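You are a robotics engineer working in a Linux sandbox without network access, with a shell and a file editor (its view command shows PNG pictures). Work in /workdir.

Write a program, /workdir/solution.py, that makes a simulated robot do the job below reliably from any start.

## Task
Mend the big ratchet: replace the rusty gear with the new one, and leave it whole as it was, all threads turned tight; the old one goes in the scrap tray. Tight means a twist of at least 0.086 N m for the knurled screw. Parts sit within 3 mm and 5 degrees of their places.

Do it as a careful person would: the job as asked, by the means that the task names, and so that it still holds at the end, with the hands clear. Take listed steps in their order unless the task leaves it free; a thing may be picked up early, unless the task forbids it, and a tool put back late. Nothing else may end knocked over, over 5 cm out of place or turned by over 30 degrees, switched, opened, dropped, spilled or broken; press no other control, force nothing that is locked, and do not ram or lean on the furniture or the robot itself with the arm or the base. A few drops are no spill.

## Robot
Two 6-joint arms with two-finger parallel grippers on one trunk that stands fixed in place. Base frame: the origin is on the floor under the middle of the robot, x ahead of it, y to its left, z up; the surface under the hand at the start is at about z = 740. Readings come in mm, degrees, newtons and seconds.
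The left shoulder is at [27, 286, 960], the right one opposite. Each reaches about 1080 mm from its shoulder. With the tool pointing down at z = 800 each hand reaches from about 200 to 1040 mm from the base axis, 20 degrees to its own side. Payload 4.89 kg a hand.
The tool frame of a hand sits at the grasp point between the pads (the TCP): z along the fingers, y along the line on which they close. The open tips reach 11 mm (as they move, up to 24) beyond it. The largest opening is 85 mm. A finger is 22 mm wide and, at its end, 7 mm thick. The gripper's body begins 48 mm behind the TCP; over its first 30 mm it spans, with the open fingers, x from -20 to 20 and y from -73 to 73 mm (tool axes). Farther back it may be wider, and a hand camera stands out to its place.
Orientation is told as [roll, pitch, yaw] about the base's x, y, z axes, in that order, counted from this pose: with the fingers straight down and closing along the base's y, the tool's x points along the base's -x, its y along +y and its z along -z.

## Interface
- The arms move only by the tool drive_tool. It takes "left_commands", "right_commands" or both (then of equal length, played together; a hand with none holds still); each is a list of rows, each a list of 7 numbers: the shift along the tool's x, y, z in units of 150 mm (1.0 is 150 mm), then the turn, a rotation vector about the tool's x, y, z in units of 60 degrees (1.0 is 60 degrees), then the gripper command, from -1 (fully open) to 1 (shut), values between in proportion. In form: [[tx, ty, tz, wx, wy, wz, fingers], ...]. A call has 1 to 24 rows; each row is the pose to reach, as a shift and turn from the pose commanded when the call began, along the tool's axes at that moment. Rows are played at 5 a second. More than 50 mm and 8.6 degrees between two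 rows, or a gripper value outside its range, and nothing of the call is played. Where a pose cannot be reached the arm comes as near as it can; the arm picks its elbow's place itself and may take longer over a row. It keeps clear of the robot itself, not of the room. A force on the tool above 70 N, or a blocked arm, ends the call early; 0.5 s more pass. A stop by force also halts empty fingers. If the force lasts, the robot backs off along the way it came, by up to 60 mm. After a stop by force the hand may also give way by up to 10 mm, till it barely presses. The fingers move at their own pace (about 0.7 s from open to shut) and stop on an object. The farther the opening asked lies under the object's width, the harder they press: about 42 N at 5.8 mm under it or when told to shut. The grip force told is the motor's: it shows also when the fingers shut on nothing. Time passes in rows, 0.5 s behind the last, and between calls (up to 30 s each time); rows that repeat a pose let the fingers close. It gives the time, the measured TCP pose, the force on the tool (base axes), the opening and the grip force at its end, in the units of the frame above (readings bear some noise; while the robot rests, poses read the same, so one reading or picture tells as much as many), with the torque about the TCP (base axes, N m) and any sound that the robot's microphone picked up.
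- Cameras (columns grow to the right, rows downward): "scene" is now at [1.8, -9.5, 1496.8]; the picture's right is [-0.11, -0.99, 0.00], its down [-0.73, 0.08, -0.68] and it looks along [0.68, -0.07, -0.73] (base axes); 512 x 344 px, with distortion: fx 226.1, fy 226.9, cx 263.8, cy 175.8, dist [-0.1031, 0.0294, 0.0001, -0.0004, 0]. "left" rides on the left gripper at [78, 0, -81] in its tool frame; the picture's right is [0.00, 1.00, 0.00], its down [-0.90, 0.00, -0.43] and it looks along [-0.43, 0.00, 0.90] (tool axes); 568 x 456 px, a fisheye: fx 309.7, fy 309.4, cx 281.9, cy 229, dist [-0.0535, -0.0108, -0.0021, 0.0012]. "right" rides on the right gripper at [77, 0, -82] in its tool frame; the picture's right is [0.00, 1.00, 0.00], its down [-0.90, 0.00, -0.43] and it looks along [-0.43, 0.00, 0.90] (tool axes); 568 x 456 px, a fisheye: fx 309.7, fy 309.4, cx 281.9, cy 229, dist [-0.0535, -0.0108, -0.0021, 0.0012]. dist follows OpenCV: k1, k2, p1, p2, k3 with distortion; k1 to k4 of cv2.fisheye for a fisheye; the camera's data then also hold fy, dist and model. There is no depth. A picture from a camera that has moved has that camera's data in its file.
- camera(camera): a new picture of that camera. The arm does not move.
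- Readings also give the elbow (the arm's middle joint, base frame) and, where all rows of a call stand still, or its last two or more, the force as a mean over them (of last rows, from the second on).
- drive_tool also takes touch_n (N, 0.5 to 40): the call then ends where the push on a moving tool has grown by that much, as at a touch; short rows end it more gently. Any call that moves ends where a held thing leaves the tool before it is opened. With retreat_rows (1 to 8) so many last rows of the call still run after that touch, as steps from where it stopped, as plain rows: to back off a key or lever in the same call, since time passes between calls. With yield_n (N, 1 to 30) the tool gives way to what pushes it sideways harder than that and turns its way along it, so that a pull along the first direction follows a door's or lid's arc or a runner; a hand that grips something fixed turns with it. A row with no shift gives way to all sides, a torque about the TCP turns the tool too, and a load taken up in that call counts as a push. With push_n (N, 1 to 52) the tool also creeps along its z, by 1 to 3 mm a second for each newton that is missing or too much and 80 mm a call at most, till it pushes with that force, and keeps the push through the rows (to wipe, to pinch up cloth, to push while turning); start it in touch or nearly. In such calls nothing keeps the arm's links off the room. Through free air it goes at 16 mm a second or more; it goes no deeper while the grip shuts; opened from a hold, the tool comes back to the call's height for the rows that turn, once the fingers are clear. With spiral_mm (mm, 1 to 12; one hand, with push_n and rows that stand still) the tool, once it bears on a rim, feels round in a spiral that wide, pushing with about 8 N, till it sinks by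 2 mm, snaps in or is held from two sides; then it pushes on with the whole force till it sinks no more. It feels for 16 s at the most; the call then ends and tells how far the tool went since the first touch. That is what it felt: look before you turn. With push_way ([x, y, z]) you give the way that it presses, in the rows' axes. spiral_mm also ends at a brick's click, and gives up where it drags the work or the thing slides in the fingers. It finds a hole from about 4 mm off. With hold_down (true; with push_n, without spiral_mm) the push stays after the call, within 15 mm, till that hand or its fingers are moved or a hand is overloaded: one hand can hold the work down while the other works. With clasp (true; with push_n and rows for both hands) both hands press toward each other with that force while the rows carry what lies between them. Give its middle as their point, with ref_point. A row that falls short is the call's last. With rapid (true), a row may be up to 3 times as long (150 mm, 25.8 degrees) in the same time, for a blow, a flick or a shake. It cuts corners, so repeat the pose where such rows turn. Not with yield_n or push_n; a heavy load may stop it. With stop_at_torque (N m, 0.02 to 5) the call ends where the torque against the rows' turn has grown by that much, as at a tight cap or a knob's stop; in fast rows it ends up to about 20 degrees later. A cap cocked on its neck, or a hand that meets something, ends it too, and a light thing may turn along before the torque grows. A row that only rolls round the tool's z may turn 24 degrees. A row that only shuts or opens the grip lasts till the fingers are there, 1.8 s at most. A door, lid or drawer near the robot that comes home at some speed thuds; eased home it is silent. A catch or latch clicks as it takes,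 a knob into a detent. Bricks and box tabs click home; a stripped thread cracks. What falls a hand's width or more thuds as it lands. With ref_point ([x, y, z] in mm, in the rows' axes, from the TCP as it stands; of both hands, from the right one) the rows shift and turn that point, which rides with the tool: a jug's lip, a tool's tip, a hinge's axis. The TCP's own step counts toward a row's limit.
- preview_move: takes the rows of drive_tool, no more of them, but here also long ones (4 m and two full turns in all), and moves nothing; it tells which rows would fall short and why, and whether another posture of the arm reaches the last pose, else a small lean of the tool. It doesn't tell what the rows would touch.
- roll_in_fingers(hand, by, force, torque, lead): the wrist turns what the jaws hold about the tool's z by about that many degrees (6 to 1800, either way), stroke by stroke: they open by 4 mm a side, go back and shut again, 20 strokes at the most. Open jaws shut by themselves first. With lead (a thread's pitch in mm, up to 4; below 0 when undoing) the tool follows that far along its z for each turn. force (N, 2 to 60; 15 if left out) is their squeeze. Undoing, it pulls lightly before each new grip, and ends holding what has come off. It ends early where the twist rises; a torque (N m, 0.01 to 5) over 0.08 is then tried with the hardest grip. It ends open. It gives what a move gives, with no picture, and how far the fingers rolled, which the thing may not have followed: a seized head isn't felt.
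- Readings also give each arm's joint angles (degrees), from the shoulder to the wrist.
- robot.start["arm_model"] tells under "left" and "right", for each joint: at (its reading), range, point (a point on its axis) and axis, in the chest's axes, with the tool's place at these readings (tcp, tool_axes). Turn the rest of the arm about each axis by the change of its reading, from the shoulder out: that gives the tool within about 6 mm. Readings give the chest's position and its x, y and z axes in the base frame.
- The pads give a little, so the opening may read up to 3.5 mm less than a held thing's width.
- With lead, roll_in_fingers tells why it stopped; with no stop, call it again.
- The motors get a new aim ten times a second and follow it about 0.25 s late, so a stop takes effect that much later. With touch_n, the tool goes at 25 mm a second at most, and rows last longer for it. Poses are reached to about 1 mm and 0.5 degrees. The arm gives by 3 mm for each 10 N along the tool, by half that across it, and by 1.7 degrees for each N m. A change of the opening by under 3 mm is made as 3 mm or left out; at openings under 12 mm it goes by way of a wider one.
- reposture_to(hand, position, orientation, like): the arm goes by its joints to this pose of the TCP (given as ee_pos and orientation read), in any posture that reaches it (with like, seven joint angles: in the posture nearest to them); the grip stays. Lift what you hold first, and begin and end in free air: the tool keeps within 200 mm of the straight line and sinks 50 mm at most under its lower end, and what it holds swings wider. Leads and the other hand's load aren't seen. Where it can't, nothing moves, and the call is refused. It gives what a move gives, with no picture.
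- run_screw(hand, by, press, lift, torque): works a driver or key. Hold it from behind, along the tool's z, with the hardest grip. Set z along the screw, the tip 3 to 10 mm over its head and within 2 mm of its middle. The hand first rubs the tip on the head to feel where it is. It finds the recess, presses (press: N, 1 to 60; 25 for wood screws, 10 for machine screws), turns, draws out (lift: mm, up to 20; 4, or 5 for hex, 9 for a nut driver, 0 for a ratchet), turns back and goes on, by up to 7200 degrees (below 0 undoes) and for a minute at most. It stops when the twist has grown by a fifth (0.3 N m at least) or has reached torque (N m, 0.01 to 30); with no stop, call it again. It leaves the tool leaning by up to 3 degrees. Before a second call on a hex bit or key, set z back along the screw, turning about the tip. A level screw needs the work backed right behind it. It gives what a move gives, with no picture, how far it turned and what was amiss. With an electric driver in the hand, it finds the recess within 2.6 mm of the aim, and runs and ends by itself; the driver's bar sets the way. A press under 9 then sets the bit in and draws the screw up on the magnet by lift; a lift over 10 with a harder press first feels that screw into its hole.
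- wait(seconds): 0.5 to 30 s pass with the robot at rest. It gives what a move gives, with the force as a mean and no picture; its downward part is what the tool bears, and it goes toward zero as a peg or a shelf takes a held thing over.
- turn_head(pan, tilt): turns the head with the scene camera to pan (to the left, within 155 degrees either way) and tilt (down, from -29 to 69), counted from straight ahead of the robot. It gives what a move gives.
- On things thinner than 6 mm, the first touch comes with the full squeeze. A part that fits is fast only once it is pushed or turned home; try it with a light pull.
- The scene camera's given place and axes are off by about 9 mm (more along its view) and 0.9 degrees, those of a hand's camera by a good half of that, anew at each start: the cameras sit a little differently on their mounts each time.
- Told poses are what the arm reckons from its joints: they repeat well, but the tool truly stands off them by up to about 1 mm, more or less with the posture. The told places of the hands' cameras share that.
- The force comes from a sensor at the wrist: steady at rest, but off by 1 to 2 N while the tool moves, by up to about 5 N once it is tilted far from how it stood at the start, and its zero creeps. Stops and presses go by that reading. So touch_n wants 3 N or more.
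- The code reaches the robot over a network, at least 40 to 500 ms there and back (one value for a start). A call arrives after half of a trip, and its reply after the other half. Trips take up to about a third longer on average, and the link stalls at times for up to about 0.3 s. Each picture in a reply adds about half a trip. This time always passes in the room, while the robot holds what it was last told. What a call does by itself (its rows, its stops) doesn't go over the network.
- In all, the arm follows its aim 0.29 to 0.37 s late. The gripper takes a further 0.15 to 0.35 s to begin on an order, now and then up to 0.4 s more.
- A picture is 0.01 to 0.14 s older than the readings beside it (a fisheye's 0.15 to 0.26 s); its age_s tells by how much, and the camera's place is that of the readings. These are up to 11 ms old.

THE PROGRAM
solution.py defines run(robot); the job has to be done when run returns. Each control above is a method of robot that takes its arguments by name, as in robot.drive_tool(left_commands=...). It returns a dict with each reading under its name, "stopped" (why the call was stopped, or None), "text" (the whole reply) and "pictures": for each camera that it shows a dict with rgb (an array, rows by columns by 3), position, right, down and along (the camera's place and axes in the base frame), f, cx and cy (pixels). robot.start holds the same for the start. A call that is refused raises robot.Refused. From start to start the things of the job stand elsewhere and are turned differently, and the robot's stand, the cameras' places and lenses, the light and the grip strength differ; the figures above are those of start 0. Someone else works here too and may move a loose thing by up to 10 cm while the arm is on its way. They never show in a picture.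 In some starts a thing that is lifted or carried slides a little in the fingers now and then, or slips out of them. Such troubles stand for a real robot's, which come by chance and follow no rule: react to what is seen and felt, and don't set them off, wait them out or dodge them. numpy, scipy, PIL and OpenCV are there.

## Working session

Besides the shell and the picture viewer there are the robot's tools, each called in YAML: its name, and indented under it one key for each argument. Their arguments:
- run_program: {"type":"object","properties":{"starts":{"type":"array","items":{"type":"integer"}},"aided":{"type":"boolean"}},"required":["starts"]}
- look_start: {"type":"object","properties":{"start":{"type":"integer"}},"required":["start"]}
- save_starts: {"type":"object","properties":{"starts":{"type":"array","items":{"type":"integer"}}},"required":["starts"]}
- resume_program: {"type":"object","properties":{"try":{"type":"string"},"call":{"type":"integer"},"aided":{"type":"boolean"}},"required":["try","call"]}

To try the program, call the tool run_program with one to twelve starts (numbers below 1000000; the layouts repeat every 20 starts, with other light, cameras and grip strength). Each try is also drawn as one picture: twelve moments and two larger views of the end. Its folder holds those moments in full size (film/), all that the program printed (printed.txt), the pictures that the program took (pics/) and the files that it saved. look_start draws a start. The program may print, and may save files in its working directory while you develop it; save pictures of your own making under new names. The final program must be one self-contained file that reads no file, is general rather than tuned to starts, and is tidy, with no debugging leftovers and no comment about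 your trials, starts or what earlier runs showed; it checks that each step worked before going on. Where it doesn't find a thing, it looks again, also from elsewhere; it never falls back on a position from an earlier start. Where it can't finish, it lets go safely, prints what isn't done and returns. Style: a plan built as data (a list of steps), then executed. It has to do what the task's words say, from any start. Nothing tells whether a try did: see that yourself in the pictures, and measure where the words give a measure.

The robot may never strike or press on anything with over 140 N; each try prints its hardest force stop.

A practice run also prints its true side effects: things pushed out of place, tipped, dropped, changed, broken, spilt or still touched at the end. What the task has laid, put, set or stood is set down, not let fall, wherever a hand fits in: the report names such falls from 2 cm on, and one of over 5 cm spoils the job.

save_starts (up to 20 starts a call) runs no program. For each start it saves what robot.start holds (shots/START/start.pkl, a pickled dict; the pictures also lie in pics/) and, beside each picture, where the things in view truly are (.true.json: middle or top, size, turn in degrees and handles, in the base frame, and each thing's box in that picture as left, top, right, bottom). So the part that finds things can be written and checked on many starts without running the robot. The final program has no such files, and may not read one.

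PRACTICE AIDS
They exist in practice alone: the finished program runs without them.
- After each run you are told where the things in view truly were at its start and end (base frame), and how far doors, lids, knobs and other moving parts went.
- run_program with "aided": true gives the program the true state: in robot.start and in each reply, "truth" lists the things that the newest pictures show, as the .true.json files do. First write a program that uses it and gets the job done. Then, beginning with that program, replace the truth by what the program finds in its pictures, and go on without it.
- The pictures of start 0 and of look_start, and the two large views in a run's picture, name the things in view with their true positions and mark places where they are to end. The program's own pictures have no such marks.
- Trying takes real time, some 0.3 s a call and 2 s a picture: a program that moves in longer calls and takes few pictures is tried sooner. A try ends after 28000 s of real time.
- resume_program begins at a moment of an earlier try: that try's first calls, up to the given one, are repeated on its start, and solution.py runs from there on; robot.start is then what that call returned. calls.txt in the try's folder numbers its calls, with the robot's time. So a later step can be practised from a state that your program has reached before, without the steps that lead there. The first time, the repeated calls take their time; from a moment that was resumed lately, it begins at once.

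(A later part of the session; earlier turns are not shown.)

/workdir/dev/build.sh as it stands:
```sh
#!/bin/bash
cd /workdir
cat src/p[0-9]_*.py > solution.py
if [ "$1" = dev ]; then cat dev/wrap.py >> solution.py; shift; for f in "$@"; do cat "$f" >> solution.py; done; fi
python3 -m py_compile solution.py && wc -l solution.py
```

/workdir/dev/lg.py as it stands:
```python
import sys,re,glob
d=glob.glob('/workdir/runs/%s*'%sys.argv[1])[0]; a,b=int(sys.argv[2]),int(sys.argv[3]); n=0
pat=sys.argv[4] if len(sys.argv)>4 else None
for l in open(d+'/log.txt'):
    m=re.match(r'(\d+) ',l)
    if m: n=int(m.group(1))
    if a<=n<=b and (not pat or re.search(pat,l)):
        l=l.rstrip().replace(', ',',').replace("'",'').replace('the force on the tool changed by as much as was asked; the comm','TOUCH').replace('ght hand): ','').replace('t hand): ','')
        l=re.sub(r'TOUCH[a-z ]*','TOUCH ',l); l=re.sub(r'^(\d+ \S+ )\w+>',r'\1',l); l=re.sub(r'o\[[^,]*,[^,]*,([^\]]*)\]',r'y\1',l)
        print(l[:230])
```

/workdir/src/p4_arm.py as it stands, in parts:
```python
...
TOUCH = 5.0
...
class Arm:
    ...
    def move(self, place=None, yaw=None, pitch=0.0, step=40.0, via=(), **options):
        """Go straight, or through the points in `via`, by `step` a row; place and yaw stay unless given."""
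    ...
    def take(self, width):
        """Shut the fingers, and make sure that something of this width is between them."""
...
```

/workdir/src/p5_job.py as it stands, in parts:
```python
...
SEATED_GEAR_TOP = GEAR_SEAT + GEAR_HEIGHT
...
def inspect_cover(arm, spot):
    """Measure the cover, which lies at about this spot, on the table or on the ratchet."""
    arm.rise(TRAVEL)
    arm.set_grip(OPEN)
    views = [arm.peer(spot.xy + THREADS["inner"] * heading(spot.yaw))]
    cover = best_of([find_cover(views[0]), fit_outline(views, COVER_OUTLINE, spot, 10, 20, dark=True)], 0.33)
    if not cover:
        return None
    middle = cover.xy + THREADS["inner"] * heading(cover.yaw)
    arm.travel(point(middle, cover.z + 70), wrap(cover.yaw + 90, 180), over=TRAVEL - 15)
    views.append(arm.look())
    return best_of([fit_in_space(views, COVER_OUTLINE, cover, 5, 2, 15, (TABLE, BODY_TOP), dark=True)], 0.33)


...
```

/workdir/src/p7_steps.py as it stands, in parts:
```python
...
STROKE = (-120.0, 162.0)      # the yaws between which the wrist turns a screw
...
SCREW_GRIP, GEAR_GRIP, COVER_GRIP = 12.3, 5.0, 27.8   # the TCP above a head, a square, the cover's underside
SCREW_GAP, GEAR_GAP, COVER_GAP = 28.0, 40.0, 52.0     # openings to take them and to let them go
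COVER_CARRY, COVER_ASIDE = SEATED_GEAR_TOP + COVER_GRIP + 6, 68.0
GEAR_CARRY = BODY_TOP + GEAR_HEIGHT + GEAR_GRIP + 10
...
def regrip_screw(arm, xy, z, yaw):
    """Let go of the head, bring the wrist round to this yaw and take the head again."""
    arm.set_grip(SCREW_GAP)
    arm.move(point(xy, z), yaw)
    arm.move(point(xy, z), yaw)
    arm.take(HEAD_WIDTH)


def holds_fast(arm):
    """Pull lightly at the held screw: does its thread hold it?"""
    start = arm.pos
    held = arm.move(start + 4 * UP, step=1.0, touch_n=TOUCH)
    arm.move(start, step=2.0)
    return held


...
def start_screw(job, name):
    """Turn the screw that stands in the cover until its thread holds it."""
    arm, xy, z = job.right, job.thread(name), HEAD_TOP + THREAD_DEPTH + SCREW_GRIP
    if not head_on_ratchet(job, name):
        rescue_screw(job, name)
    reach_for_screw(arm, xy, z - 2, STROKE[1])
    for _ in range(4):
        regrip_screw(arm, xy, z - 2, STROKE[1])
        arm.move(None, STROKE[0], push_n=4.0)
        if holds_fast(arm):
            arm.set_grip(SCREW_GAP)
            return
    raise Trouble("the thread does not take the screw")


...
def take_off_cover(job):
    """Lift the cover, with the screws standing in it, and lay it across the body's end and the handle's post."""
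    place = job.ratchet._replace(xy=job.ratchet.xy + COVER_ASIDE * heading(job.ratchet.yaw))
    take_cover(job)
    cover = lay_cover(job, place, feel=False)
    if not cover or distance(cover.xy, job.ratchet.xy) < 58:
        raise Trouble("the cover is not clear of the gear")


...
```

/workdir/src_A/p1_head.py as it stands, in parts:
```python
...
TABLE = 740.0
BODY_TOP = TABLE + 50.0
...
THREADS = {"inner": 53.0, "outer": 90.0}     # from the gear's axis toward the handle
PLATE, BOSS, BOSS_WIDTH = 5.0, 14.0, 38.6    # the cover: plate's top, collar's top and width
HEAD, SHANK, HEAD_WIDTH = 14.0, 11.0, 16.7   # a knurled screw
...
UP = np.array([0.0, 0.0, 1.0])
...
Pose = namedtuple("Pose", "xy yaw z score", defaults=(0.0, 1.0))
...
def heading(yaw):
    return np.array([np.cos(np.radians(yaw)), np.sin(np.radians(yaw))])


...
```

View /workdir/pics/m.png

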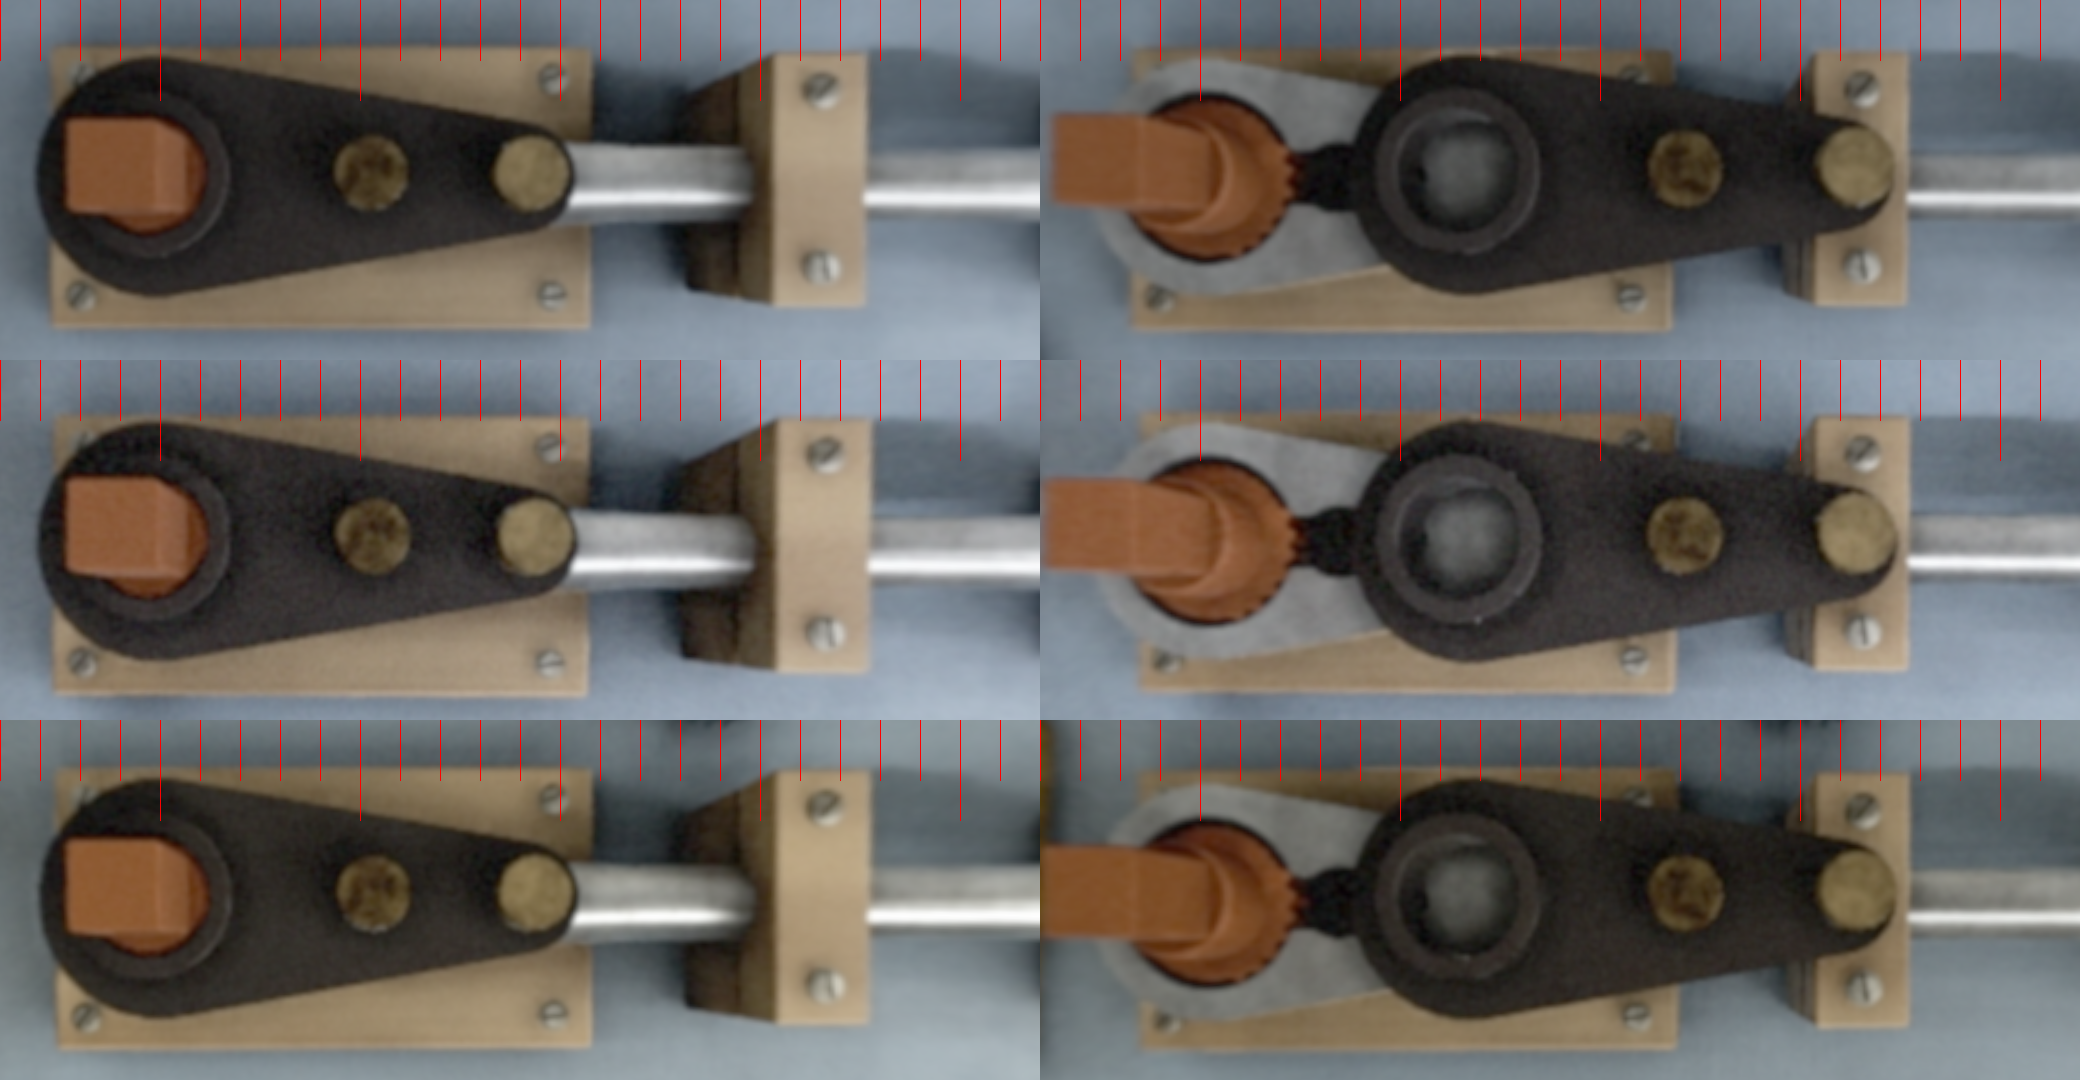

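```bash
cd /workdir; python3 dev/lg.py 022_start64 274 312 | cut -c1-200; grep -h "mount" runs/022_start6*/log.txt | grep "res \[" | awk 'NR%5==0' ; grep -h "fit grip_square" runs/022_start6*/log.txt | awk '{printf "%s ", $NF}'; echo;  grep -h "fit calibrate_left" runs/022_start6*/log.txt | awk '{printf "%s ", $NF}'
```

```text
274 470.6 reach_for_screw>reach_down r 1 p[679.0,-129.4,849.4] y162.0 F[0.2,-0.6,-0.2] T0.02 op27.9/0.0
275 472.7 reach_for_screw>reach_down r 6{touch_n: 8.0} p[678.6,-130.6,824.4] y162.0 F[0.5,-0.8,-0.4] T0.02 op27.9/0.1
276 473.8 reach_for_screw>reach_down r 1 p[678.7,-129.6,824.5] y162.0 F[0.5,-1.2,-0.2] T0.0 op27.9/0.1
277 474.9 regrip_screw r 1 p[679.7,-129.9,824.5] y162.0 F[-0.1,-0.5,-0.6] T0.01 op27.9/0.0
278 476.4 regrip_screw>take>set_grip r 1 p[679.6,-130.0,824.5] y161.8 F[-0.3,-1.0,-0.1] T-0.07 op16.7/42.1
279 480.2 start_screw r 12{push_n: 4.0} p[679.5,-129.9,823.6] y-119.9 F[-3.5,-1.3,4.3] T0.02 op16.7/41.7  [screw2 680 -130 801 y86 t0]
280 482.1 holds_fast r 5{touch_n: 5.0} p[679.4,-130.0,823.6] y-120.0 F[-2.3,-0.2,-2.8] T0.0 op16.7/41.9  [screw2 680 -130 801 y85 t0]
281 483.5 regrip_screw>set_grip r 1 p[680.5,-129.9,825.8] y-120.0 F[0.0,-0.7,-0.6] T0.01 op27.9/0.0
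282 486.9 regrip_screw r 12 p[678.8,-129.8,825.2] y162.1 F[0.1,-1.0,-0.3] T0.01 op27.9/0.1
283 488.3 regrip_screw>take>set_grip r 1 p[679.0,-129.7,825.2] y162.1 F[0.5,0.4,-0.5] T0.0 op16.7/42.2
284 492.1 start_screw r 12{push_n: 4.0} p[679.1,-130.2,824.2] y-120.1 F[-1.4,-0.6,6.2] T0.01 op16.7/41.7  [screw2 680 -130 800 y164 t0]
285 493.8 holds_fast r 4{touch_n: 5.0} p[679.2,-130.2,824.2] y-119.9 F[3.9,-0.2,-0.4] T-0.02 op16.7/42.2
286 495.3 regrip_screw>set_grip r 1 p[678.4,-130.2,825.1] y-119.9 F[0.8,-0.5,-0.6] T0.0 op27.9/0.0
287 498.6 regrip_screw r 12 p[679.3,-130.5,825.3] y162.2 F[0.2,-0.3,-0.8] T0.02 op27.9/0.0
288 500.1 regrip_screw>take>set_grip r 1 p[679.4,-130.0,825.3] y162.1 F[0.8,1.9,-0.7] T-0.01 op16.7/42.3
289 503.9 start_screw r 12{push_n: 4.0} p[679.3,-130.0,824.4] y-119.7 F[0.1,2.4,3.1] T0.03 op16.7/41.8  [screw2 680 -130 800 y-118 t0]
290 505.6 holds_fast r 4{touch_n: 5.0} p[679.3,-129.9,824.4] y-119.8 F[2.3,3.5,-0.9] T0.02 op16.7/42.5
291 507.5 regrip_screw>set_grip r 1 p[679.3,-129.9,824.4] y-119.8 F[0.1,-0.8,-0.8] T0.01 op28.4/0.1
292 510.8 regrip_screw r 12 p[679.5,-130.8,826.1] y162.3 F[0.3,-1.0,-1.0] T0.0 op28.4/0.1
293 511.9 regrip_screw r 1 p[679.0,-129.3,825.4] y161.6 F[0.2,-1.7,-0.9] T0.0 op28.4/0.1
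294 513.5 regrip_screw>take>set_grip r 1 p[679.0,-129.6,825.4] y161.6 F[-0.3,-1.2,-0.3] T0.02 op16.7/41.6
295 517.3 start_screw r 12{push_n: 4.0} p[679.1,-130.2,824.4] y-120.0 F[-1.3,-3.6,3.4] T0.03 op16.7/42.1  [screw2 680 -130 799 y-39 t0]
296 519.2 holds_fast r 5{touch_n: 5.0} p[679.1,-130.3,824.4] y-120.3 F[0.5,-3.2,-0.5] T0.03 op16.7/41.5
!!! Trying to start the outer screw: the thread does not take the screw
297 520.7 set_grip r 1 p[679.1,-129.5,826.5] y-120.1 F[0.0,-1.0,-0.4] T0.01 op28.4/0.1
298 522.0 rise r 2 p[679.2,-129.3,873.9] y-120.0 F[0.2,-0.7,-1.2] T-0.01 op28.4/0.1
299 526.1 head_on_ratchet>peer r 16 p[714.9,-130.0,874.9] y0.0 F[1.0,-1.9,-0.6] T-0.05 op28.4/0.0
301 527.4 head_on_ratchet>peer r camera p[714.1,-130.3,875.3] y-0.1 F[0.7,-1.6,-0.5] T-0.03 op28.4/0.2
      fit find_head n26: 679.13 -130.01 yaw 0.00 z 814.5 score 0.64
302 528.9 reach_for_screw>set_grip r 1 p[714.1,-130.3,875.3] y-0.1 F[0.6,-1.5,-0.4] T-0.02 op28.4/0.0
303 531.0 reach_for_screw r 6 p[679.6,-130.0,854.5] y20.3 F[0.0,-1.1,-0.3] T0.02 op28.4/0.0
304 533.1 reach_for_screw r 6 p[679.7,-129.8,854.4] y161.8 F[-0.1,-1.0,-0.6] T0.01 op28.4/0.0
305 534.2 reach_for_screw>reach_down r 1 p[679.6,-129.9,850.1] y161.6 F[0.0,-0.7,-0.5] T0.02 op28.4/0.1
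306 536.3 reach_for_screw>reach_down r 6{touch_n: 8.0} p[679.6,-130.1,824.8] y162.1 F[0.2,-0.9,-0.5] T0.01 op28.4/0.1
307 538.0 regrip_screw>take>set_grip r 1 p[679.6,-130.1,824.9] y162.0 F[0.3,-0.5,-0.5] T0.01 op16.7/42.0
308 541.7 start_screw r 12{push_n: 4.0} p[679.6,-129.8,824.1] y-119.7 F[-0.5,1.1,3.3] T0.03 op16.7/41.6  [screw2 680 -130 798 y39 t0]
309 543.7 holds_fast r 5{touch_n: 5.0} p[679.6,-129.7,824.1] y-119.8 F[0.5,-0.4,-0.6] T0.01 op16.7/42.0  (rithe force on the tool changed by as much as was asked; the
310 545.2 set_grip r 1 p[679.3,-130.8,824.1] y-119.8 F[0.1,-0.8,-0.5] T0.01 op28.4/0.0
311 548.5 regrip_screw r 12 p[680.1,-129.4,822.1] y162.3 F[-0.1,-0.8,-1.0] T0.01 op28.4/0.0
312 549.6 regrip_screw r 1 p[679.2,-130.2,822.2] y161.6 F[0.3,-0.7,-0.7] T0.02 op28.4/0.0
      mount [2.6 2.7 2.1 0.3 0.  0.1] res [ 0.  -0.3 -0.1  0.1  0.2  0.1 -0.1  0.1 -0.1 -0. ]
      mount [-0.9 -4.6 -5.5 -0.3  0.1 -0. ] res [ 0.2 -0.2 -0.   0.2  0.   0.1 -0.1 -0.2 -0.1  0.1]
      mount [-0.9 -1.1 -8.5 -1.   0.7  0.2] res [-0.5  0.1  0.1  0.1  0.1 -0.1  0.5  0.5 -0.1 -0.4]
      mount [ 2.1  0.3  7.1  0.2 -0.1  0.2] res [-0.2  0.1 -0.2 -0.1  0.2 -0.2  0.3  0.2 -0.1 -0. ]
      mount [-1.7  2.7  4.9 -0.2  0.3  0.3] res [-0.  -0.5 -0.1  0.2  0.3  0.2 -0.1  0.3 -0.1 -0.2]
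      mount [ 0.5 -6.  -2.3 -0.2 -0.1 -0.3] res [-0.  -0.4  0.2  0.  -0.1  0.6 -0.4  0.6  0.3 -0.8]
      mount [ 2.5  3.4  5.9 -0.4  0.3  0. ] res [-0.2 -0.8 -0.2  0.6  0.6 -0.2  0.   0.1 -0.3  0.3]
      mount [ 2.9 -0.9 12.9  0.4  0.3 -0.1] res [-0.3 -0.  -0.2 -0.1  0.4  0.   0.4  0.5 -0.3 -0.3]
      mount [ 4.5  0.   0.3 -0.4  0.4  0.3] res [ 0.2 -0.3  0.   0.2  0.1  0.1 -0.2 -0.  -0.1 -0. ]
      mount [ 4.7 -0.7  2.2 -0.8  0.2 -0.2] res [ 0.  -0.2 -0.1  0.3  0.2 -0.   0.1 -0.1 -0.2  0.1]
0.62 0.53 0.56 0.63 0.54 0.57 0.56 0.58 0.49 0.55 0.53 0.53 0.66 0.55 0.58 0.57 0.53 0.62 0.48 0.60 0.52 
0.59 0.54 0.63 0.54 0.61 0.55 0.47 0.56 0.45 0.57 0.53 0.46 0.56 0.47 0.57 0.59 0.53 0.61 0.56 0.62 0.53 0.47 0.54 0.47 0.59 0.49 0.43 0.49 0.46 0.55 0.52 0.48 0.48 0.48 0.55 0.52 0.44 0.60 0.47 0.56 0.57 0.51 0.60 0.49 0.61 0.56 0.49 0.60 0.51 0.60 
```

```bash
cd /workdir; python3 dev/lg.py 022_start62 215 275 | cut -c1-200
```

```text
215 379.7 inspect_gear r camera p[518.5,-76.4,860.5] y30.0 F[0.1,0.2,-0.6] T-0.01 op85.1/0.1
      fit fit_in_space n76: 518.39 -75.94 yaw 18.34 z 802.6 score 0.56
      fit fit_in_space n76: 518.17 -75.94 yaw 18.70 z 803.0 score 0.55
216 382.8 take_gear>grip_square>set_grip r 1 p[518.5,-76.4,860.5] y30.0 F[0.2,0.0,-0.5] T-0.01 op40.5/0.1
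217 384.1 take_gear>grip_square r 2 p[518.3,-76.0,837.3] y18.7 F[0.5,-0.1,-0.7] T-0.01 op40.1/0.1
219 385.4 take_gear>grip_square r camera p[518.4,-76.1,837.6] y18.5 F[0.4,-0.3,-0.8] T0.0 op40.1/0.1
      fit grip_square n76: 518.39 -75.79 yaw 17.99 z 803.0 score 0.57
220 387.0 take_gear>grip_square>reach_down r 1 p[518.8,-76.1,832.6] y18.5 F[0.3,0.5,-0.7] T-0.01 op40.1/0.1
221 389.1 take_gear>grip_square>reach_down r 6{touch_n: 8.0} p[517.3,-76.3,807.4] y18.5 F[0.9,-0.3,-1.0] T0.0 op40.1/0.1
222 390.3 take_gear>grip_square>reach_down r 1 p[518.6,-76.4,808.3] y18.5 F[0.7,0.2,-1.2] T-0.01 op40.1/0.0
223 392.0 take_gear>grip_square>take>set_grip r 1 p[518.6,-76.3,808.4] y18.5 F[0.4,0.7,-1.0] T-0.01 op18.8/33.2  [new gear 518 -77 772 y-72 t0]
224 393.4 take_gear r 2 p[518.4,-76.5,817.9] y18.5 F[-0.4,1.0,-5.1] T-0.02 op18.8/33.0  [new gear 518 -77 781 y-72 t0]
225 395.2 fit_new_gear r 13 p[566.2,-46.7,868.6] y12.5 F[-0.5,-0.1,-0.6] T0.0 op0.0/24.2  (rithe held thing left the tool; the commanded pose is now the [new gear 519 -77 771 y-72 t0]
!!! Trying to fit the new gear: it slipped out of the fingers
226 396.8 set_grip r 1 p[566.1,-46.6,868.2] y12.5 F[-0.8,-0.1,-0.5] T-0.01 op12.0/0.0
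227 397.9 rise r 1 p[566.0,-46.5,875.4] y12.5 F[-0.3,-0.4,-1.4] T-0.02 op12.0/0.1
228 400.0 inspect_gear>set_grip r 1 p[566.0,-46.4,875.4] y12.5 F[-0.3,-0.2,-1.8] T-0.02 op84.7/0.1
229 401.6 inspect_gear>peer r 3 p[553.4,-75.7,884.7] y0.2 F[0.3,1.3,-1.2] T0.05 op84.7/0.0
231 402.9 inspect_gear>peer r camera p[553.4,-75.6,884.7] y0.2 F[0.2,1.3,-0.5] T0.05 op84.7/0.2
232 405.3 inspect_gear r 5 p[518.9,-75.7,859.6] y-29.9 F[0.6,-0.1,0.0] T0.0 op84.7/0.0
234 406.6 inspect_gear r camera p[518.8,-75.7,859.5] y-29.9 F[0.9,-0.3,0.0] T0.0 op84.7/0.0
235 408.6 inspect_gear r 3 p[518.7,-75.9,860.6] y30.1 F[0.6,0.8,-1.5] T-0.01 op84.7/0.1
237 409.8 inspect_gear r camera p[518.6,-75.9,860.6] y29.9 F[0.7,0.6,-1.6] T-0.01 op84.7/0.1
      fit fit_in_space n76: 518.62 -76.56 yaw 18.64 z 803.3 score 0.56
      fit fit_in_space n76: 518.77 -76.56 yaw 18.28 z 803.0 score 0.56
238 412.7 take_gear>grip_square>set_grip r 1 p[518.6,-75.9,860.6] y29.9 F[0.7,0.6,-1.4] T0.0 op40.1/0.0
239 414.0 take_gear>grip_square r 2 p[519.7,-76.9,837.9] y18.5 F[-0.1,0.3,-0.4] T-0.01 op40.1/0.0
241 415.3 take_gear>grip_square r camera p[519.6,-76.9,838.0] y18.5 F[0.1,0.1,-0.2] T0.0 op40.1/0.1
      fit grip_square n76: 518.47 -76.49 yaw 17.93 z 803.0 score 0.56
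242 416.9 take_gear>grip_square>reach_down r 1 p[518.8,-77.0,833.1] y18.5 F[0.0,0.1,-0.8] T0.01 op40.1/0.2
243 418.9 take_gear>grip_square>reach_down r 5{touch_n: 8.0} p[517.6,-76.2,807.6] y18.5 F[0.2,0.8,-0.8] T0.01 op40.1/0.1
244 420.0 take_gear>grip_square>reach_down r 1 p[519.9,-77.1,807.7] y18.5 F[-0.3,0.5,-0.6] T0.0 op40.1/0.1
245 421.8 take_gear>grip_square>take>set_grip r 1 p[519.7,-76.9,807.8] y18.5 F[-1.0,1.0,-0.7] T0.0 op18.8/32.8  [new gear 519 -78 772 y-72 t1]
246 423.3 take_gear r 3 p[519.7,-77.3,817.4] y18.5 F[0.2,0.4,-4.8] T-0.02 op18.8/32.4  [new gear 519 -78 781 y-72 t1]
247 426.9 fit_new_gear r 13 p[729.6,10.4,868.0] y-0.1 F[0.0,-0.2,-4.1] T-0.01 op18.8/32.8  [new gear 729 10 832 y-90 t1]
248 431.7 set_in r 21{touch_n: 5.0} p[730.1,11.2,830.7] y0.4 F[0.4,0.5,-2.7] T0.01 op18.8/32.4 0 (rithe force on the tool changed by as much as was asked; the [new gear 730 10 795 y-90 t0]
249 433.4 set_grip r 1 p[730.2,11.1,830.8] y0.4 F[-0.4,0.4,-0.7] T0.0 op40.5/0.0
250 434.8 inspect_gear>rise r 2 p[729.5,11.0,874.6] y0.4 F[-0.6,0.4,-2.0] T-0.02 op40.5/0.0
251 436.7 inspect_gear>set_grip r 1 p[729.5,11.0,874.5] y0.4 F[-0.6,0.3,-1.9] T-0.02 op85.1/0.2
252 438.4 inspect_gear r 4 p[729.2,10.9,860.8] y-30.1 F[0.7,0.3,-0.5] T0.01 op85.1/0.1
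254 439.7 inspect_gear r camera p[729.3,10.9,860.9] y-30.0 F[0.6,0.2,-0.4] T0.0 op85.1/0.0
255 441.9 inspect_gear r 4 p[730.4,11.1,859.0] y30.0 F[0.5,0.3,-0.4] T0.0 op85.1/0.1
257 443.2 inspect_gear r camera p[730.6,11.0,859.9] y29.9 F[0.0,0.2,-0.2] T-0.01 op85.1/0.1
      fit fit_in_space n76: 729.11 11.01 yaw -0.59 z 826.9 score 0.58
      fit fit_in_space n76: 729.56 11.16 yaw 0.12 z 826.0 score 0.56
258 445.5 take_cover>inspect_cover>rise r 1 p[730.2,10.7,875.1] y29.9 F[0.1,0.5,-1.0] T-0.03 op85.1/0.1
259 447.4 take_cover>inspect_cover>peer r 5 p[765.0,-109.7,874.4] y0.2 F[0.2,0.6,-0.6] T0.03 op85.1/0.0
261 448.7 take_cover>inspect_cover>peer r camera p[765.1,-109.8,874.3] y0.2 F[0.3,0.9,0.0] T0.04 op85.1/0.0
      fit find_cover n151: 739.86 -124.34 yaw 110.18 z 740.0 score 0.26
      fit inspect_cover n151: 729.54 -57.99 yaw -89.71 z 790.0 score 0.46
262 450.8 take_cover>inspect_cover r 2 p[730.3,-111.0,860.0] y0.1 F[0.7,0.4,-1.3] T-0.01 op85.1/0.1
264 452.0 take_cover>inspect_cover r camera p[730.3,-110.8,860.0] y0.2 F[0.8,0.3,-1.5] T-0.01 op85.1/0.0
      fit fit_in_space n151: 729.35 -58.49 yaw -89.33 z 791.9 score 0.44
      fit fit_in_space n151: 729.80 -58.11 yaw -89.37 z 790.0 score 0.39
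265 455.5 take_cover>set_grip r 1 p[730.3,-110.8,860.0] y0.2 F[0.6,0.2,-1.1] T-0.01 op52.1/0.1
266 456.9 take_cover r 2 p[730.1,-58.4,859.6] y0.1 F[0.2,-0.8,-1.4] T-0.02 op52.1/0.1
267 458.0 take_cover>reach_down r 1 p[730.5,-58.4,843.1] y1.0 F[1.0,-0.7,-0.5] T0.0 op52.1/0.0
268 460.1 take_cover>reach_down r 6{touch_n: 8.0} p[729.5,-58.2,817.7] y0.5 F[0.0,0.0,-0.4] T-0.01 op52.1/0.2
269 462.5 take_cover>take>set_grip r 1 p[729.5,-58.2,819.7] y0.5 F[-0.4,-0.4,3.7] T-0.1 op38.8/32.5  [screw1 730 -112 799 y4 t2] [screw2 730 -143 805 y134 t41]
270 464.1 take_cover r 3{touch_n: 12.0} p[729.4,-58.2,827.8] y0.5 F[0.7,0.3,-4.2] T-0.02 op38.8/32.6  [cover 729 -96 807 y-90 t2] [screw1 729 -112 807 y4 t2] [screw2 729 -143 813 y134 t41]
271 466.2 lay_cover r 6 p[729.4,10.9,860.3] y0.0 F[0.1,0.1,-4.1] T-0.01 op38.8/32.6  [cover 729 -27 840 y-91 t2] [screw1 729 -43 840 y4 t2] [screw2 729 -74 845 y133 t42]
272 470.3 lay_cover>set_in r 23{touch_n: 5.0} p[730.1,11.6,828.8] y0.0 F[0.4,0.2,-3.8] T-0.02 op38.8/32.6 7 (rithe force on the tool changed by as much as was asked; the [cover 730 -27 808 y-91 t2] [s
273 488.7 lay_cover>set_in r 3{push_n: 6.0,spiral_mm: 3.0} p[728.1,10.7,818.1] y-0.1 F[5.6,3.9,2.4] T0.02 op38.8/32.6  [new gear 729 10 795 y-89 t0] [cover 729 -27 797 y-90 t1] [screw1 730 -43 802 y4 
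274 491.1 lay_cover>set_grip r 1 p[728.2,10.7,818.1] y-0.1 F[0.2,0.5,-0.8] T-0.02 op52.1/0.1  [new gear 730 10 794 y-89 t0] [cover 729 -27 797 y-90 t0] [screw2 729 -74 801 y135 t44]
275 492.4 lay_cover>inspect_cover>rise r 2 p[726.6,9.8,872.3] y-0.1 F[0.7,0.7,-0.8] T-0.02 op52.1/0.0
```

```bash
cd /workdir; cat > dev/ed.py <<'E'
def sub(f,a,b):
    f='/workdir/src/'+f
    s=open(f).read(); assert s.count(a)==1,(f,a,s.count(a)); open(f,'w').write(s.replace(a,b))
def between(f,a,b,new):
    f='/workdir/src/'+f
    s=open(f).read(); i=s.index(a); j=s.index(b,i+1) if b else len(s); open(f,'w').write(s[:i]+new+s[j:])
E
cd dev; python3 - <<'E'
from ed import *
f='p7_steps.py'
sub(f,'COVER_CARRY, COVER_ASIDE = SEATED_GEAR_TOP + COVER_GRIP + 6, 68.0','COVER_CARRY = SEATED_GEAR_TOP + COVER_GRIP + 6\nCOVER_ASIDE = POST - np.mean(list(THREADS.values()))  # so far along, the screws hang on either side of the post')
sub('p1_head.py','PLATE, BOSS,','POST, POST_TOP = 165.0, TABLE + 53.0         # the post that holds the handle\nPLATE, BOSS,')
sub(f,'''    held = arm.move(start + 4 * UP, step=1.0, touch_n=TOUCH)
''','''    held = arm.move(start + 4 * UP, step=1.0, touch_n=TOUCH) or arm.pos[2] < start[2] + 1.5
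''')
sub(f,'''    for _ in range(4):
        regrip_screw(arm, xy, z - 2, STROKE[1])
        arm.move(None, STROKE[0], push_n=4.0)
        if holds_fast(arm):''','''    arm.take(HEAD_WIDTH)
    for _ in range(5):
        arm.move(None, STROKE[0], push_n=4.0)
        regrip_screw(arm, xy, z - 2, STROKE[1])
        if holds_fast(arm):''')
sub(f,'''    place = job.ratchet._replace(xy=job.ratchet.xy + COVER_ASIDE * heading(job.ratchet.yaw))
''','''    place = Pose(job.ratchet.xy + COVER_ASIDE * heading(job.ratchet.yaw), job.ratchet.yaw, (BODY_TOP + POST_TOP) / 2)
''')
sub('p5_job.py','(TABLE, BODY_TOP), dark=True)','(spot.z, TABLE, BODY_TOP), dark=True)')
E
cd ..; dev/build.sh dev
```

```text
976 solution.py
```

run_program:
  starts: [60,61,63,65,70,71,72,73]
  aided: true

```text
start 60: the program ran to its end; ended at 641 s after 384 calls; force stops 0; side effects: none; picture: runs/023_start60/film.png
truly, at the start (base frame, mm): new gear middle [573.0, -103.0, 771.0], turned -9.0 degrees; ratchet cover middle [730.0, -127.0, 797.0], turned -90.0 degrees; knurled screw middle [730.0, -143.0, 796.0], turned -90.0 degrees; knurled screw middle [730.0, -180.0, 796.0], turned -90.0 degrees; rusty gear middle [730.0, -90.0, 794.0], turned -90.0 degrees; scrap top [678.0, 71.0, 744.0], turned -66.0 degrees; scrap tray middle [678.0, 71.0, 756.0], turned -66.0 degrees; screw block middle [615.0, -340.0, 750.0], turned -90.0 degrees; gear block middle [605.0, -220.0, 746.0], turned -90.0 degrees
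truly, at the end (base frame, mm): new gear middle [730.0, -90.0, 795.0], turned 0.0 degrees; ratchet cover middle [730.0, -127.0, 797.0], turned -90.0 degrees; knurled screw middle [730.0, -143.0, 796.0], turned -168.0 degrees; knurled screw middle [730.0, -180.0, 796.0], turned -175.0 degrees; rusty gear middle [678.0, 72.0, 775.0], turned -90.0 degrees; scrap top [678.0, 71.0, 744.0], turned -66.0 degrees; screw block middle [615.0, -340.0, 750.0], turned -90.0 degrees; gear block middle [605.0, -220.0, 746.0], turned -90.0 degrees
The ratchet is mended, and the rusty gear is in the scrap tray.
calls 384

start 61: the program ran to its end; ended at 743 s after 388 calls; force stops 0; side effects: none; picture: runs/023_start61/film.png
truly, at the start (base frame, mm): new gear middle [755.0, -177.0, 771.0], turned 87.0 degrees; ratchet cover middle [680.0, -77.0, 797.0], turned -90.0 degrees; knurled screw middle [680.0, -93.0, 796.0], turned -90.0 degrees; knurled screw middle [680.0, -130.0, 796.0], turned -90.0 degrees; rusty gear middle [680.0, -40.0, 794.0], turned -90.0 degrees; scrap top [654.0, 181.0, 744.0], turned -104.0 degrees; screw block middle [565.0, -290.0, 750.0], turned -90.0 degrees; scrap tray middle [654.0, 181.0, 756.0], turned -104.0 degrees; gear block middle [555.0, -170.0, 746.0], turned -90.0 degrees; leaflet middle [920.0, -123.0, 873.0], turned -96.0 degrees
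truly, at the end (base frame, mm): new gear middle [680.0, -40.0, 795.0], turned 91.0 degrees; ratchet cover middle [680.0, -77.0, 797.0], turned -90.0 degrees; knurled screw middle [680.0, -93.0, 796.0], turned -150.0 degrees; knurled screw middle [680.0, -130.0, 796.0], turned -167.0 degrees; rusty gear middle [655.0, 181.0, 775.0], turned -90.0 degrees; scrap top [654.0, 181.0, 744.0], turned -104.0 degrees; screw block middle [565.0, -290.0, 750.0], turned -90.0 degrees; gear block middle [555.0, -170.0, 746.0], turned -90.0 degrees; scrap tray middle [654.0, 181.0, 756.0], turned -104.0 degrees
The ratchet is mended, and the rusty gear is in the scrap tray.
calls 388

start 63: the program ran to its end; ended at 720 s after 400 calls; force stops 0; side effects: none; picture: runs/023_start63/film.png
truly, at the start (base frame, mm): new gear middle [614.0, -13.0, 771.0], turned 1.0 degrees; ratchet cover middle [730.0, -27.0, 797.0], turned -90.0 degrees; knurled screw middle [730.0, -43.0, 796.0], turned -90.0 degrees; knurled screw middle [730.0, -80.0, 796.0], turned -90.0 degrees; rusty gear middle [730.0, 10.0, 794.0], turned -90.0 degrees; scrap top [703.0, 225.0, 744.0], turned -98.0 degrees; scrap tray middle [703.0, 225.0, 756.0], turned -98.0 degrees; screw block middle [615.0, -240.0, 750.0], turned -90.0 degrees; gear block middle [605.0, -120.0, 746.0], turned -90.0 degrees
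truly, at the end (base frame, mm): new gear middle [730.0, 10.0, 795.0], turned 0.0 degrees; ratchet cover middle [730.0, -27.0, 797.0], turned -89.0 degrees; knurled screw middle [730.0, -43.0, 796.0], turned -166.0 degrees; knurled screw middle [730.0, -80.0, 796.0], turned -172.0 degrees; rusty gear middle [704.0, 225.0, 775.0], turned -90.0 degrees; scrap top [703.0, 225.0, 744.0], turned -98.0 degrees; screw block middle [615.0, -240.0, 750.0], turned -90.0 degrees; scrap tray middle [703.0, 225.0, 756.0], turned -98.0 degrees; gear block middle [605.0, -120.0, 746.0], turned -90.0 degrees
The ratchet is mended, and the rusty gear is in the scrap tray.
calls 400

start 65: the program ran to its end; ended at 473 s after 283 calls; force stops 0; side effects: none; picture: runs/023_start65/film.png
truly, at the start (base frame, mm): new gear middle [711.0, -86.0, 771.0], turned 60.0 degrees; ratchet cover middle [630.0, -27.0, 797.0], turned -90.0 degrees; knurled screw middle [630.0, -43.0, 796.0], turned -90.0 degrees; knurled screw middle [630.0, -80.0, 796.0], turned -90.0 degrees; rusty gear middle [630.0, 10.0, 794.0], turned -90.0 degrees; scrap top [691.0, 235.0, 744.0], turned -94.0 degrees; screw block middle [515.0, -240.0, 750.0], turned -90.0 degrees; scrap tray middle [691.0, 235.0, 756.0], turned -94.0 degrees; gear block middle [505.0, -120.0, 746.0], turned -90.0 degrees; leaflet middle [860.0, -102.0, 873.0], turned -91.0 degrees
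truly, at the end (base frame, mm): new gear middle [711.0, -86.0, 771.0], turned 60.0 degrees; ratchet cover middle [630.0, -121.0, 800.0], turned -90.0 degrees; knurled screw middle [630.0, -137.0, 800.0], turned 5.0 degrees; knurled screw middle [630.0, -173.0, 802.0], turned 66.0 degrees; rusty gear middle [692.0, 236.0, 775.0], turned -90.0 degrees; scrap top [691.0, 235.0, 744.0], turned -94.0 degrees; screw block middle [515.0, -240.0, 750.0], turned -90.0 degrees; gear block middle [505.0, -120.0, 746.0], turned -90.0 degrees; leaflet middle [860.0, -102.0, 873.0], turned -91.0 degrees; scrap tray middle [691.0, 235.0, 756.0], turned -94.0 degrees
Trying to fit the new gear: the fingers met something on their way down
Trying to fit the new gear: the fingers met something on their way down
Trying to fit the new gear: the fingers met something on their way down
Trying to fit the new gear: the gear is no longer where it was seen
Trying to fit the new gear: the fingers met something on their way down
Not done: fit the new gear; put on the cover; start the inner screw; start the outer screw; tighten the outer screw; tighten the inner screw; square up the new gear; look the ratchet over
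calls 283

start 70: the program ran to its end; ended at 607 s after 380 calls; force stops 0; side effects: none; picture: runs/023_start70/film.png
truly, at the start (base frame, mm): new gear middle [714.0, -142.0, 771.0], turned -35.0 degrees; ratchet cover middle [630.0, -77.0, 797.0], turned -90.0 degrees; knurled screw middle [630.0, -93.0, 796.0], turned -90.0 degrees; knurled screw middle [630.0, -130.0, 796.0], turned -90.0 degrees; rusty gear middle [630.0, -40.0, 794.0], turned -90.0 degrees; scrap top [655.0, 191.0, 744.0], turned -125.0 degrees; screw block middle [515.0, -290.0, 750.0], turned -90.0 degrees; gear block middle [505.0, -170.0, 746.0], turned -90.0 degrees; scrap tray middle [655.0, 191.0, 756.0], turned -125.0 degrees
truly, at the end (base frame, mm): new gear middle [630.0, -40.0, 794.0], turned 0.0 degrees; ratchet cover middle [630.0, -77.0, 797.0], turned -90.0 degrees; knurled screw middle [630.0, -93.0, 796.0], turned -171.0 degrees; knurled screw middle [630.0, -130.0, 796.0], turned -150.0 degrees; rusty gear middle [658.0, 192.0, 775.0], turned -90.0 degrees; scrap top [655.0, 191.0, 744.0], turned -125.0 degrees; screw block middle [515.0, -290.0, 750.0], turned -90.0 degrees; gear block middle [505.0, -170.0, 746.0], turned -90.0 degrees; scrap tray middle [655.0, 191.0, 756.0], turned -125.0 degrees
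The ratchet is mended, and the rusty gear is in the scrap tray.
calls 380

start 71: the program ran to its end; ended at 726 s after 396 calls; force stops 0; side effects: none; picture: runs/023_start71/film.png
truly, at the start (base frame, mm): new gear middle [470.0, -58.0, 771.0], turned -131.0 degrees; ratchet cover middle [730.0, 23.0, 797.0], turned -90.0 degrees; knurled screw middle [730.0, 7.0, 796.0], turned -90.0 degrees; knurled screw middle [730.0, -30.0, 796.0], turned -90.0 degrees; rusty gear middle [730.0, 60.0, 794.0], turned -90.0 degrees; scrap top [735.0, 244.0, 744.0], turned -99.0 degrees; scrap tray middle [735.0, 244.0, 756.0], turned -99.0 degrees; screw block middle [615.0, -190.0, 750.0], turned -90.0 degrees; gear block middle [605.0, -70.0, 746.0], turned -90.0 degrees
truly, at the end (base frame, mm): new gear middle [730.0, 60.0, 794.0], turned -90.0 degrees; ratchet cover middle [730.0, 24.0, 797.0], turned -90.0 degrees; knurled screw middle [730.0, 7.0, 796.0], turned -168.0 degrees; knurled screw middle [730.0, -30.0, 796.0], turned 9.0 degrees; rusty gear middle [735.0, 243.0, 775.0], turned -90.0 degrees; scrap top [735.0, 244.0, 744.0], turned -99.0 degrees; screw block middle [615.0, -190.0, 750.0], turned -90.0 degrees; scrap tray middle [735.0, 244.0, 756.0], turned -99.0 degrees; gear block middle [605.0, -70.0, 746.0], turned -90.0 degrees
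The ratchet is mended, and the rusty gear is in the scrap tray.
calls 396

start 72: the program ran to its end; ended at 478 s after 310 calls; force stops 0; side effects: none; picture: runs/023_start72/film.png
truly, at the start (base frame, mm): new gear middle [512.0, -26.0, 771.0], turned -171.0 degrees; ratchet cover middle [730.0, -27.0, 797.0], turned -90.0 degrees; knurled screw middle [730.0, -43.0, 796.0], turned -90.0 degrees; knurled screw middle [730.0, -80.0, 796.0], turned -90.0 degrees; rusty gear middle [730.0, 10.0, 794.0], turned -90.0 degrees; scrap top [745.0, 234.0, 744.0], turned -53.0 degrees; screw block middle [615.0, -240.0, 750.0], turned -90.0 degrees; gear block middle [605.0, -120.0, 746.0], turned -90.0 degrees; scrap tray middle [745.0, 234.0, 756.0], turned -53.0 degrees; leaflet middle [896.0, -120.0, 873.0], turned -89.0 degrees
truly, at the end (base frame, mm): new gear middle [730.0, 10.0, 795.0], turned 179.0 degrees; ratchet cover middle [730.0, -28.0, 797.0], turned -90.0 degrees; knurled screw middle [730.0, -43.0, 801.0], turned 83.0 degrees; knurled screw middle [784.0, -76.0, 748.0], turned 118.0 degrees; rusty gear middle [746.0, 235.0, 775.0], turned -90.0 degrees; scrap top [745.0, 234.0, 744.0], turned -53.0 degrees; leaflet middle [896.0, -120.0, 873.0], turned -89.0 degrees; gear block middle [605.0, -120.0, 746.0], turned -90.0 degrees; screw block middle [615.0, -240.0, 750.0], turned -90.0 degrees; scrap tray middle [745.0, 234.0, 756.0], turned -53.0 degrees
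Trying to put on the cover: it slipped out of the fingers
Trying to start the outer screw: the screw has fallen
Trying to start the outer screw: the screw has fallen
Trying to start the outer screw: the screw has fallen
Trying to start the outer screw: the screw has fallen
Trying to start the outer screw: the screw has fallen
Not done: start the outer screw; tighten the outer screw; tighten the inner screw; square up the new gear; look the ratchet over
calls 310

start 73: the program ran to its end; ended at 620 s after 387 calls; force stops 0; side effects: none; picture: runs/023_start73/film.png
truly, at the start (base frame, mm): new gear middle [607.0, 2.0, 771.0], turned 83.0 degrees; ratchet cover middle [730.0, -27.0, 797.0], turned -90.0 degrees; knurled screw middle [730.0, -43.0, 796.0], turned -90.0 degrees; knurled screw middle [730.0, -80.0, 796.0], turned -90.0 degrees; rusty gear middle [730.0, 10.0, 794.0], turned -90.0 degrees; scrap top [734.0, 216.0, 744.0], turned -95.0 degrees; screw block middle [615.0, -240.0, 750.0], turned -90.0 degrees; scrap tray middle [734.0, 216.0, 756.0], turned -95.0 degrees; gear block middle [605.0, -120.0, 746.0], turned -90.0 degrees
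truly, at the end (base frame, mm): new gear middle [730.0, 10.0, 795.0], turned 90.0 degrees; ratchet cover middle [730.0, -27.0, 797.0], turned -90.0 degrees; knurled screw middle [730.0, -43.0, 796.0], turned -165.0 degrees; knurled screw middle [730.0, -80.0, 796.0], turned -16.0 degrees; rusty gear middle [734.0, 217.0, 775.0], turned -90.0 degrees; scrap top [734.0, 216.0, 744.0], turned -95.0 degrees; screw block middle [615.0, -240.0, 750.0], turned -90.0 degrees; scrap tray middle [734.0, 216.0, 756.0], turned -95.0 degrees; gear block middle [605.0, -120.0, 746.0], turned -90.0 degrees
The ratchet is mended, and the rusty gear is in the scrap tray.
calls 387
```

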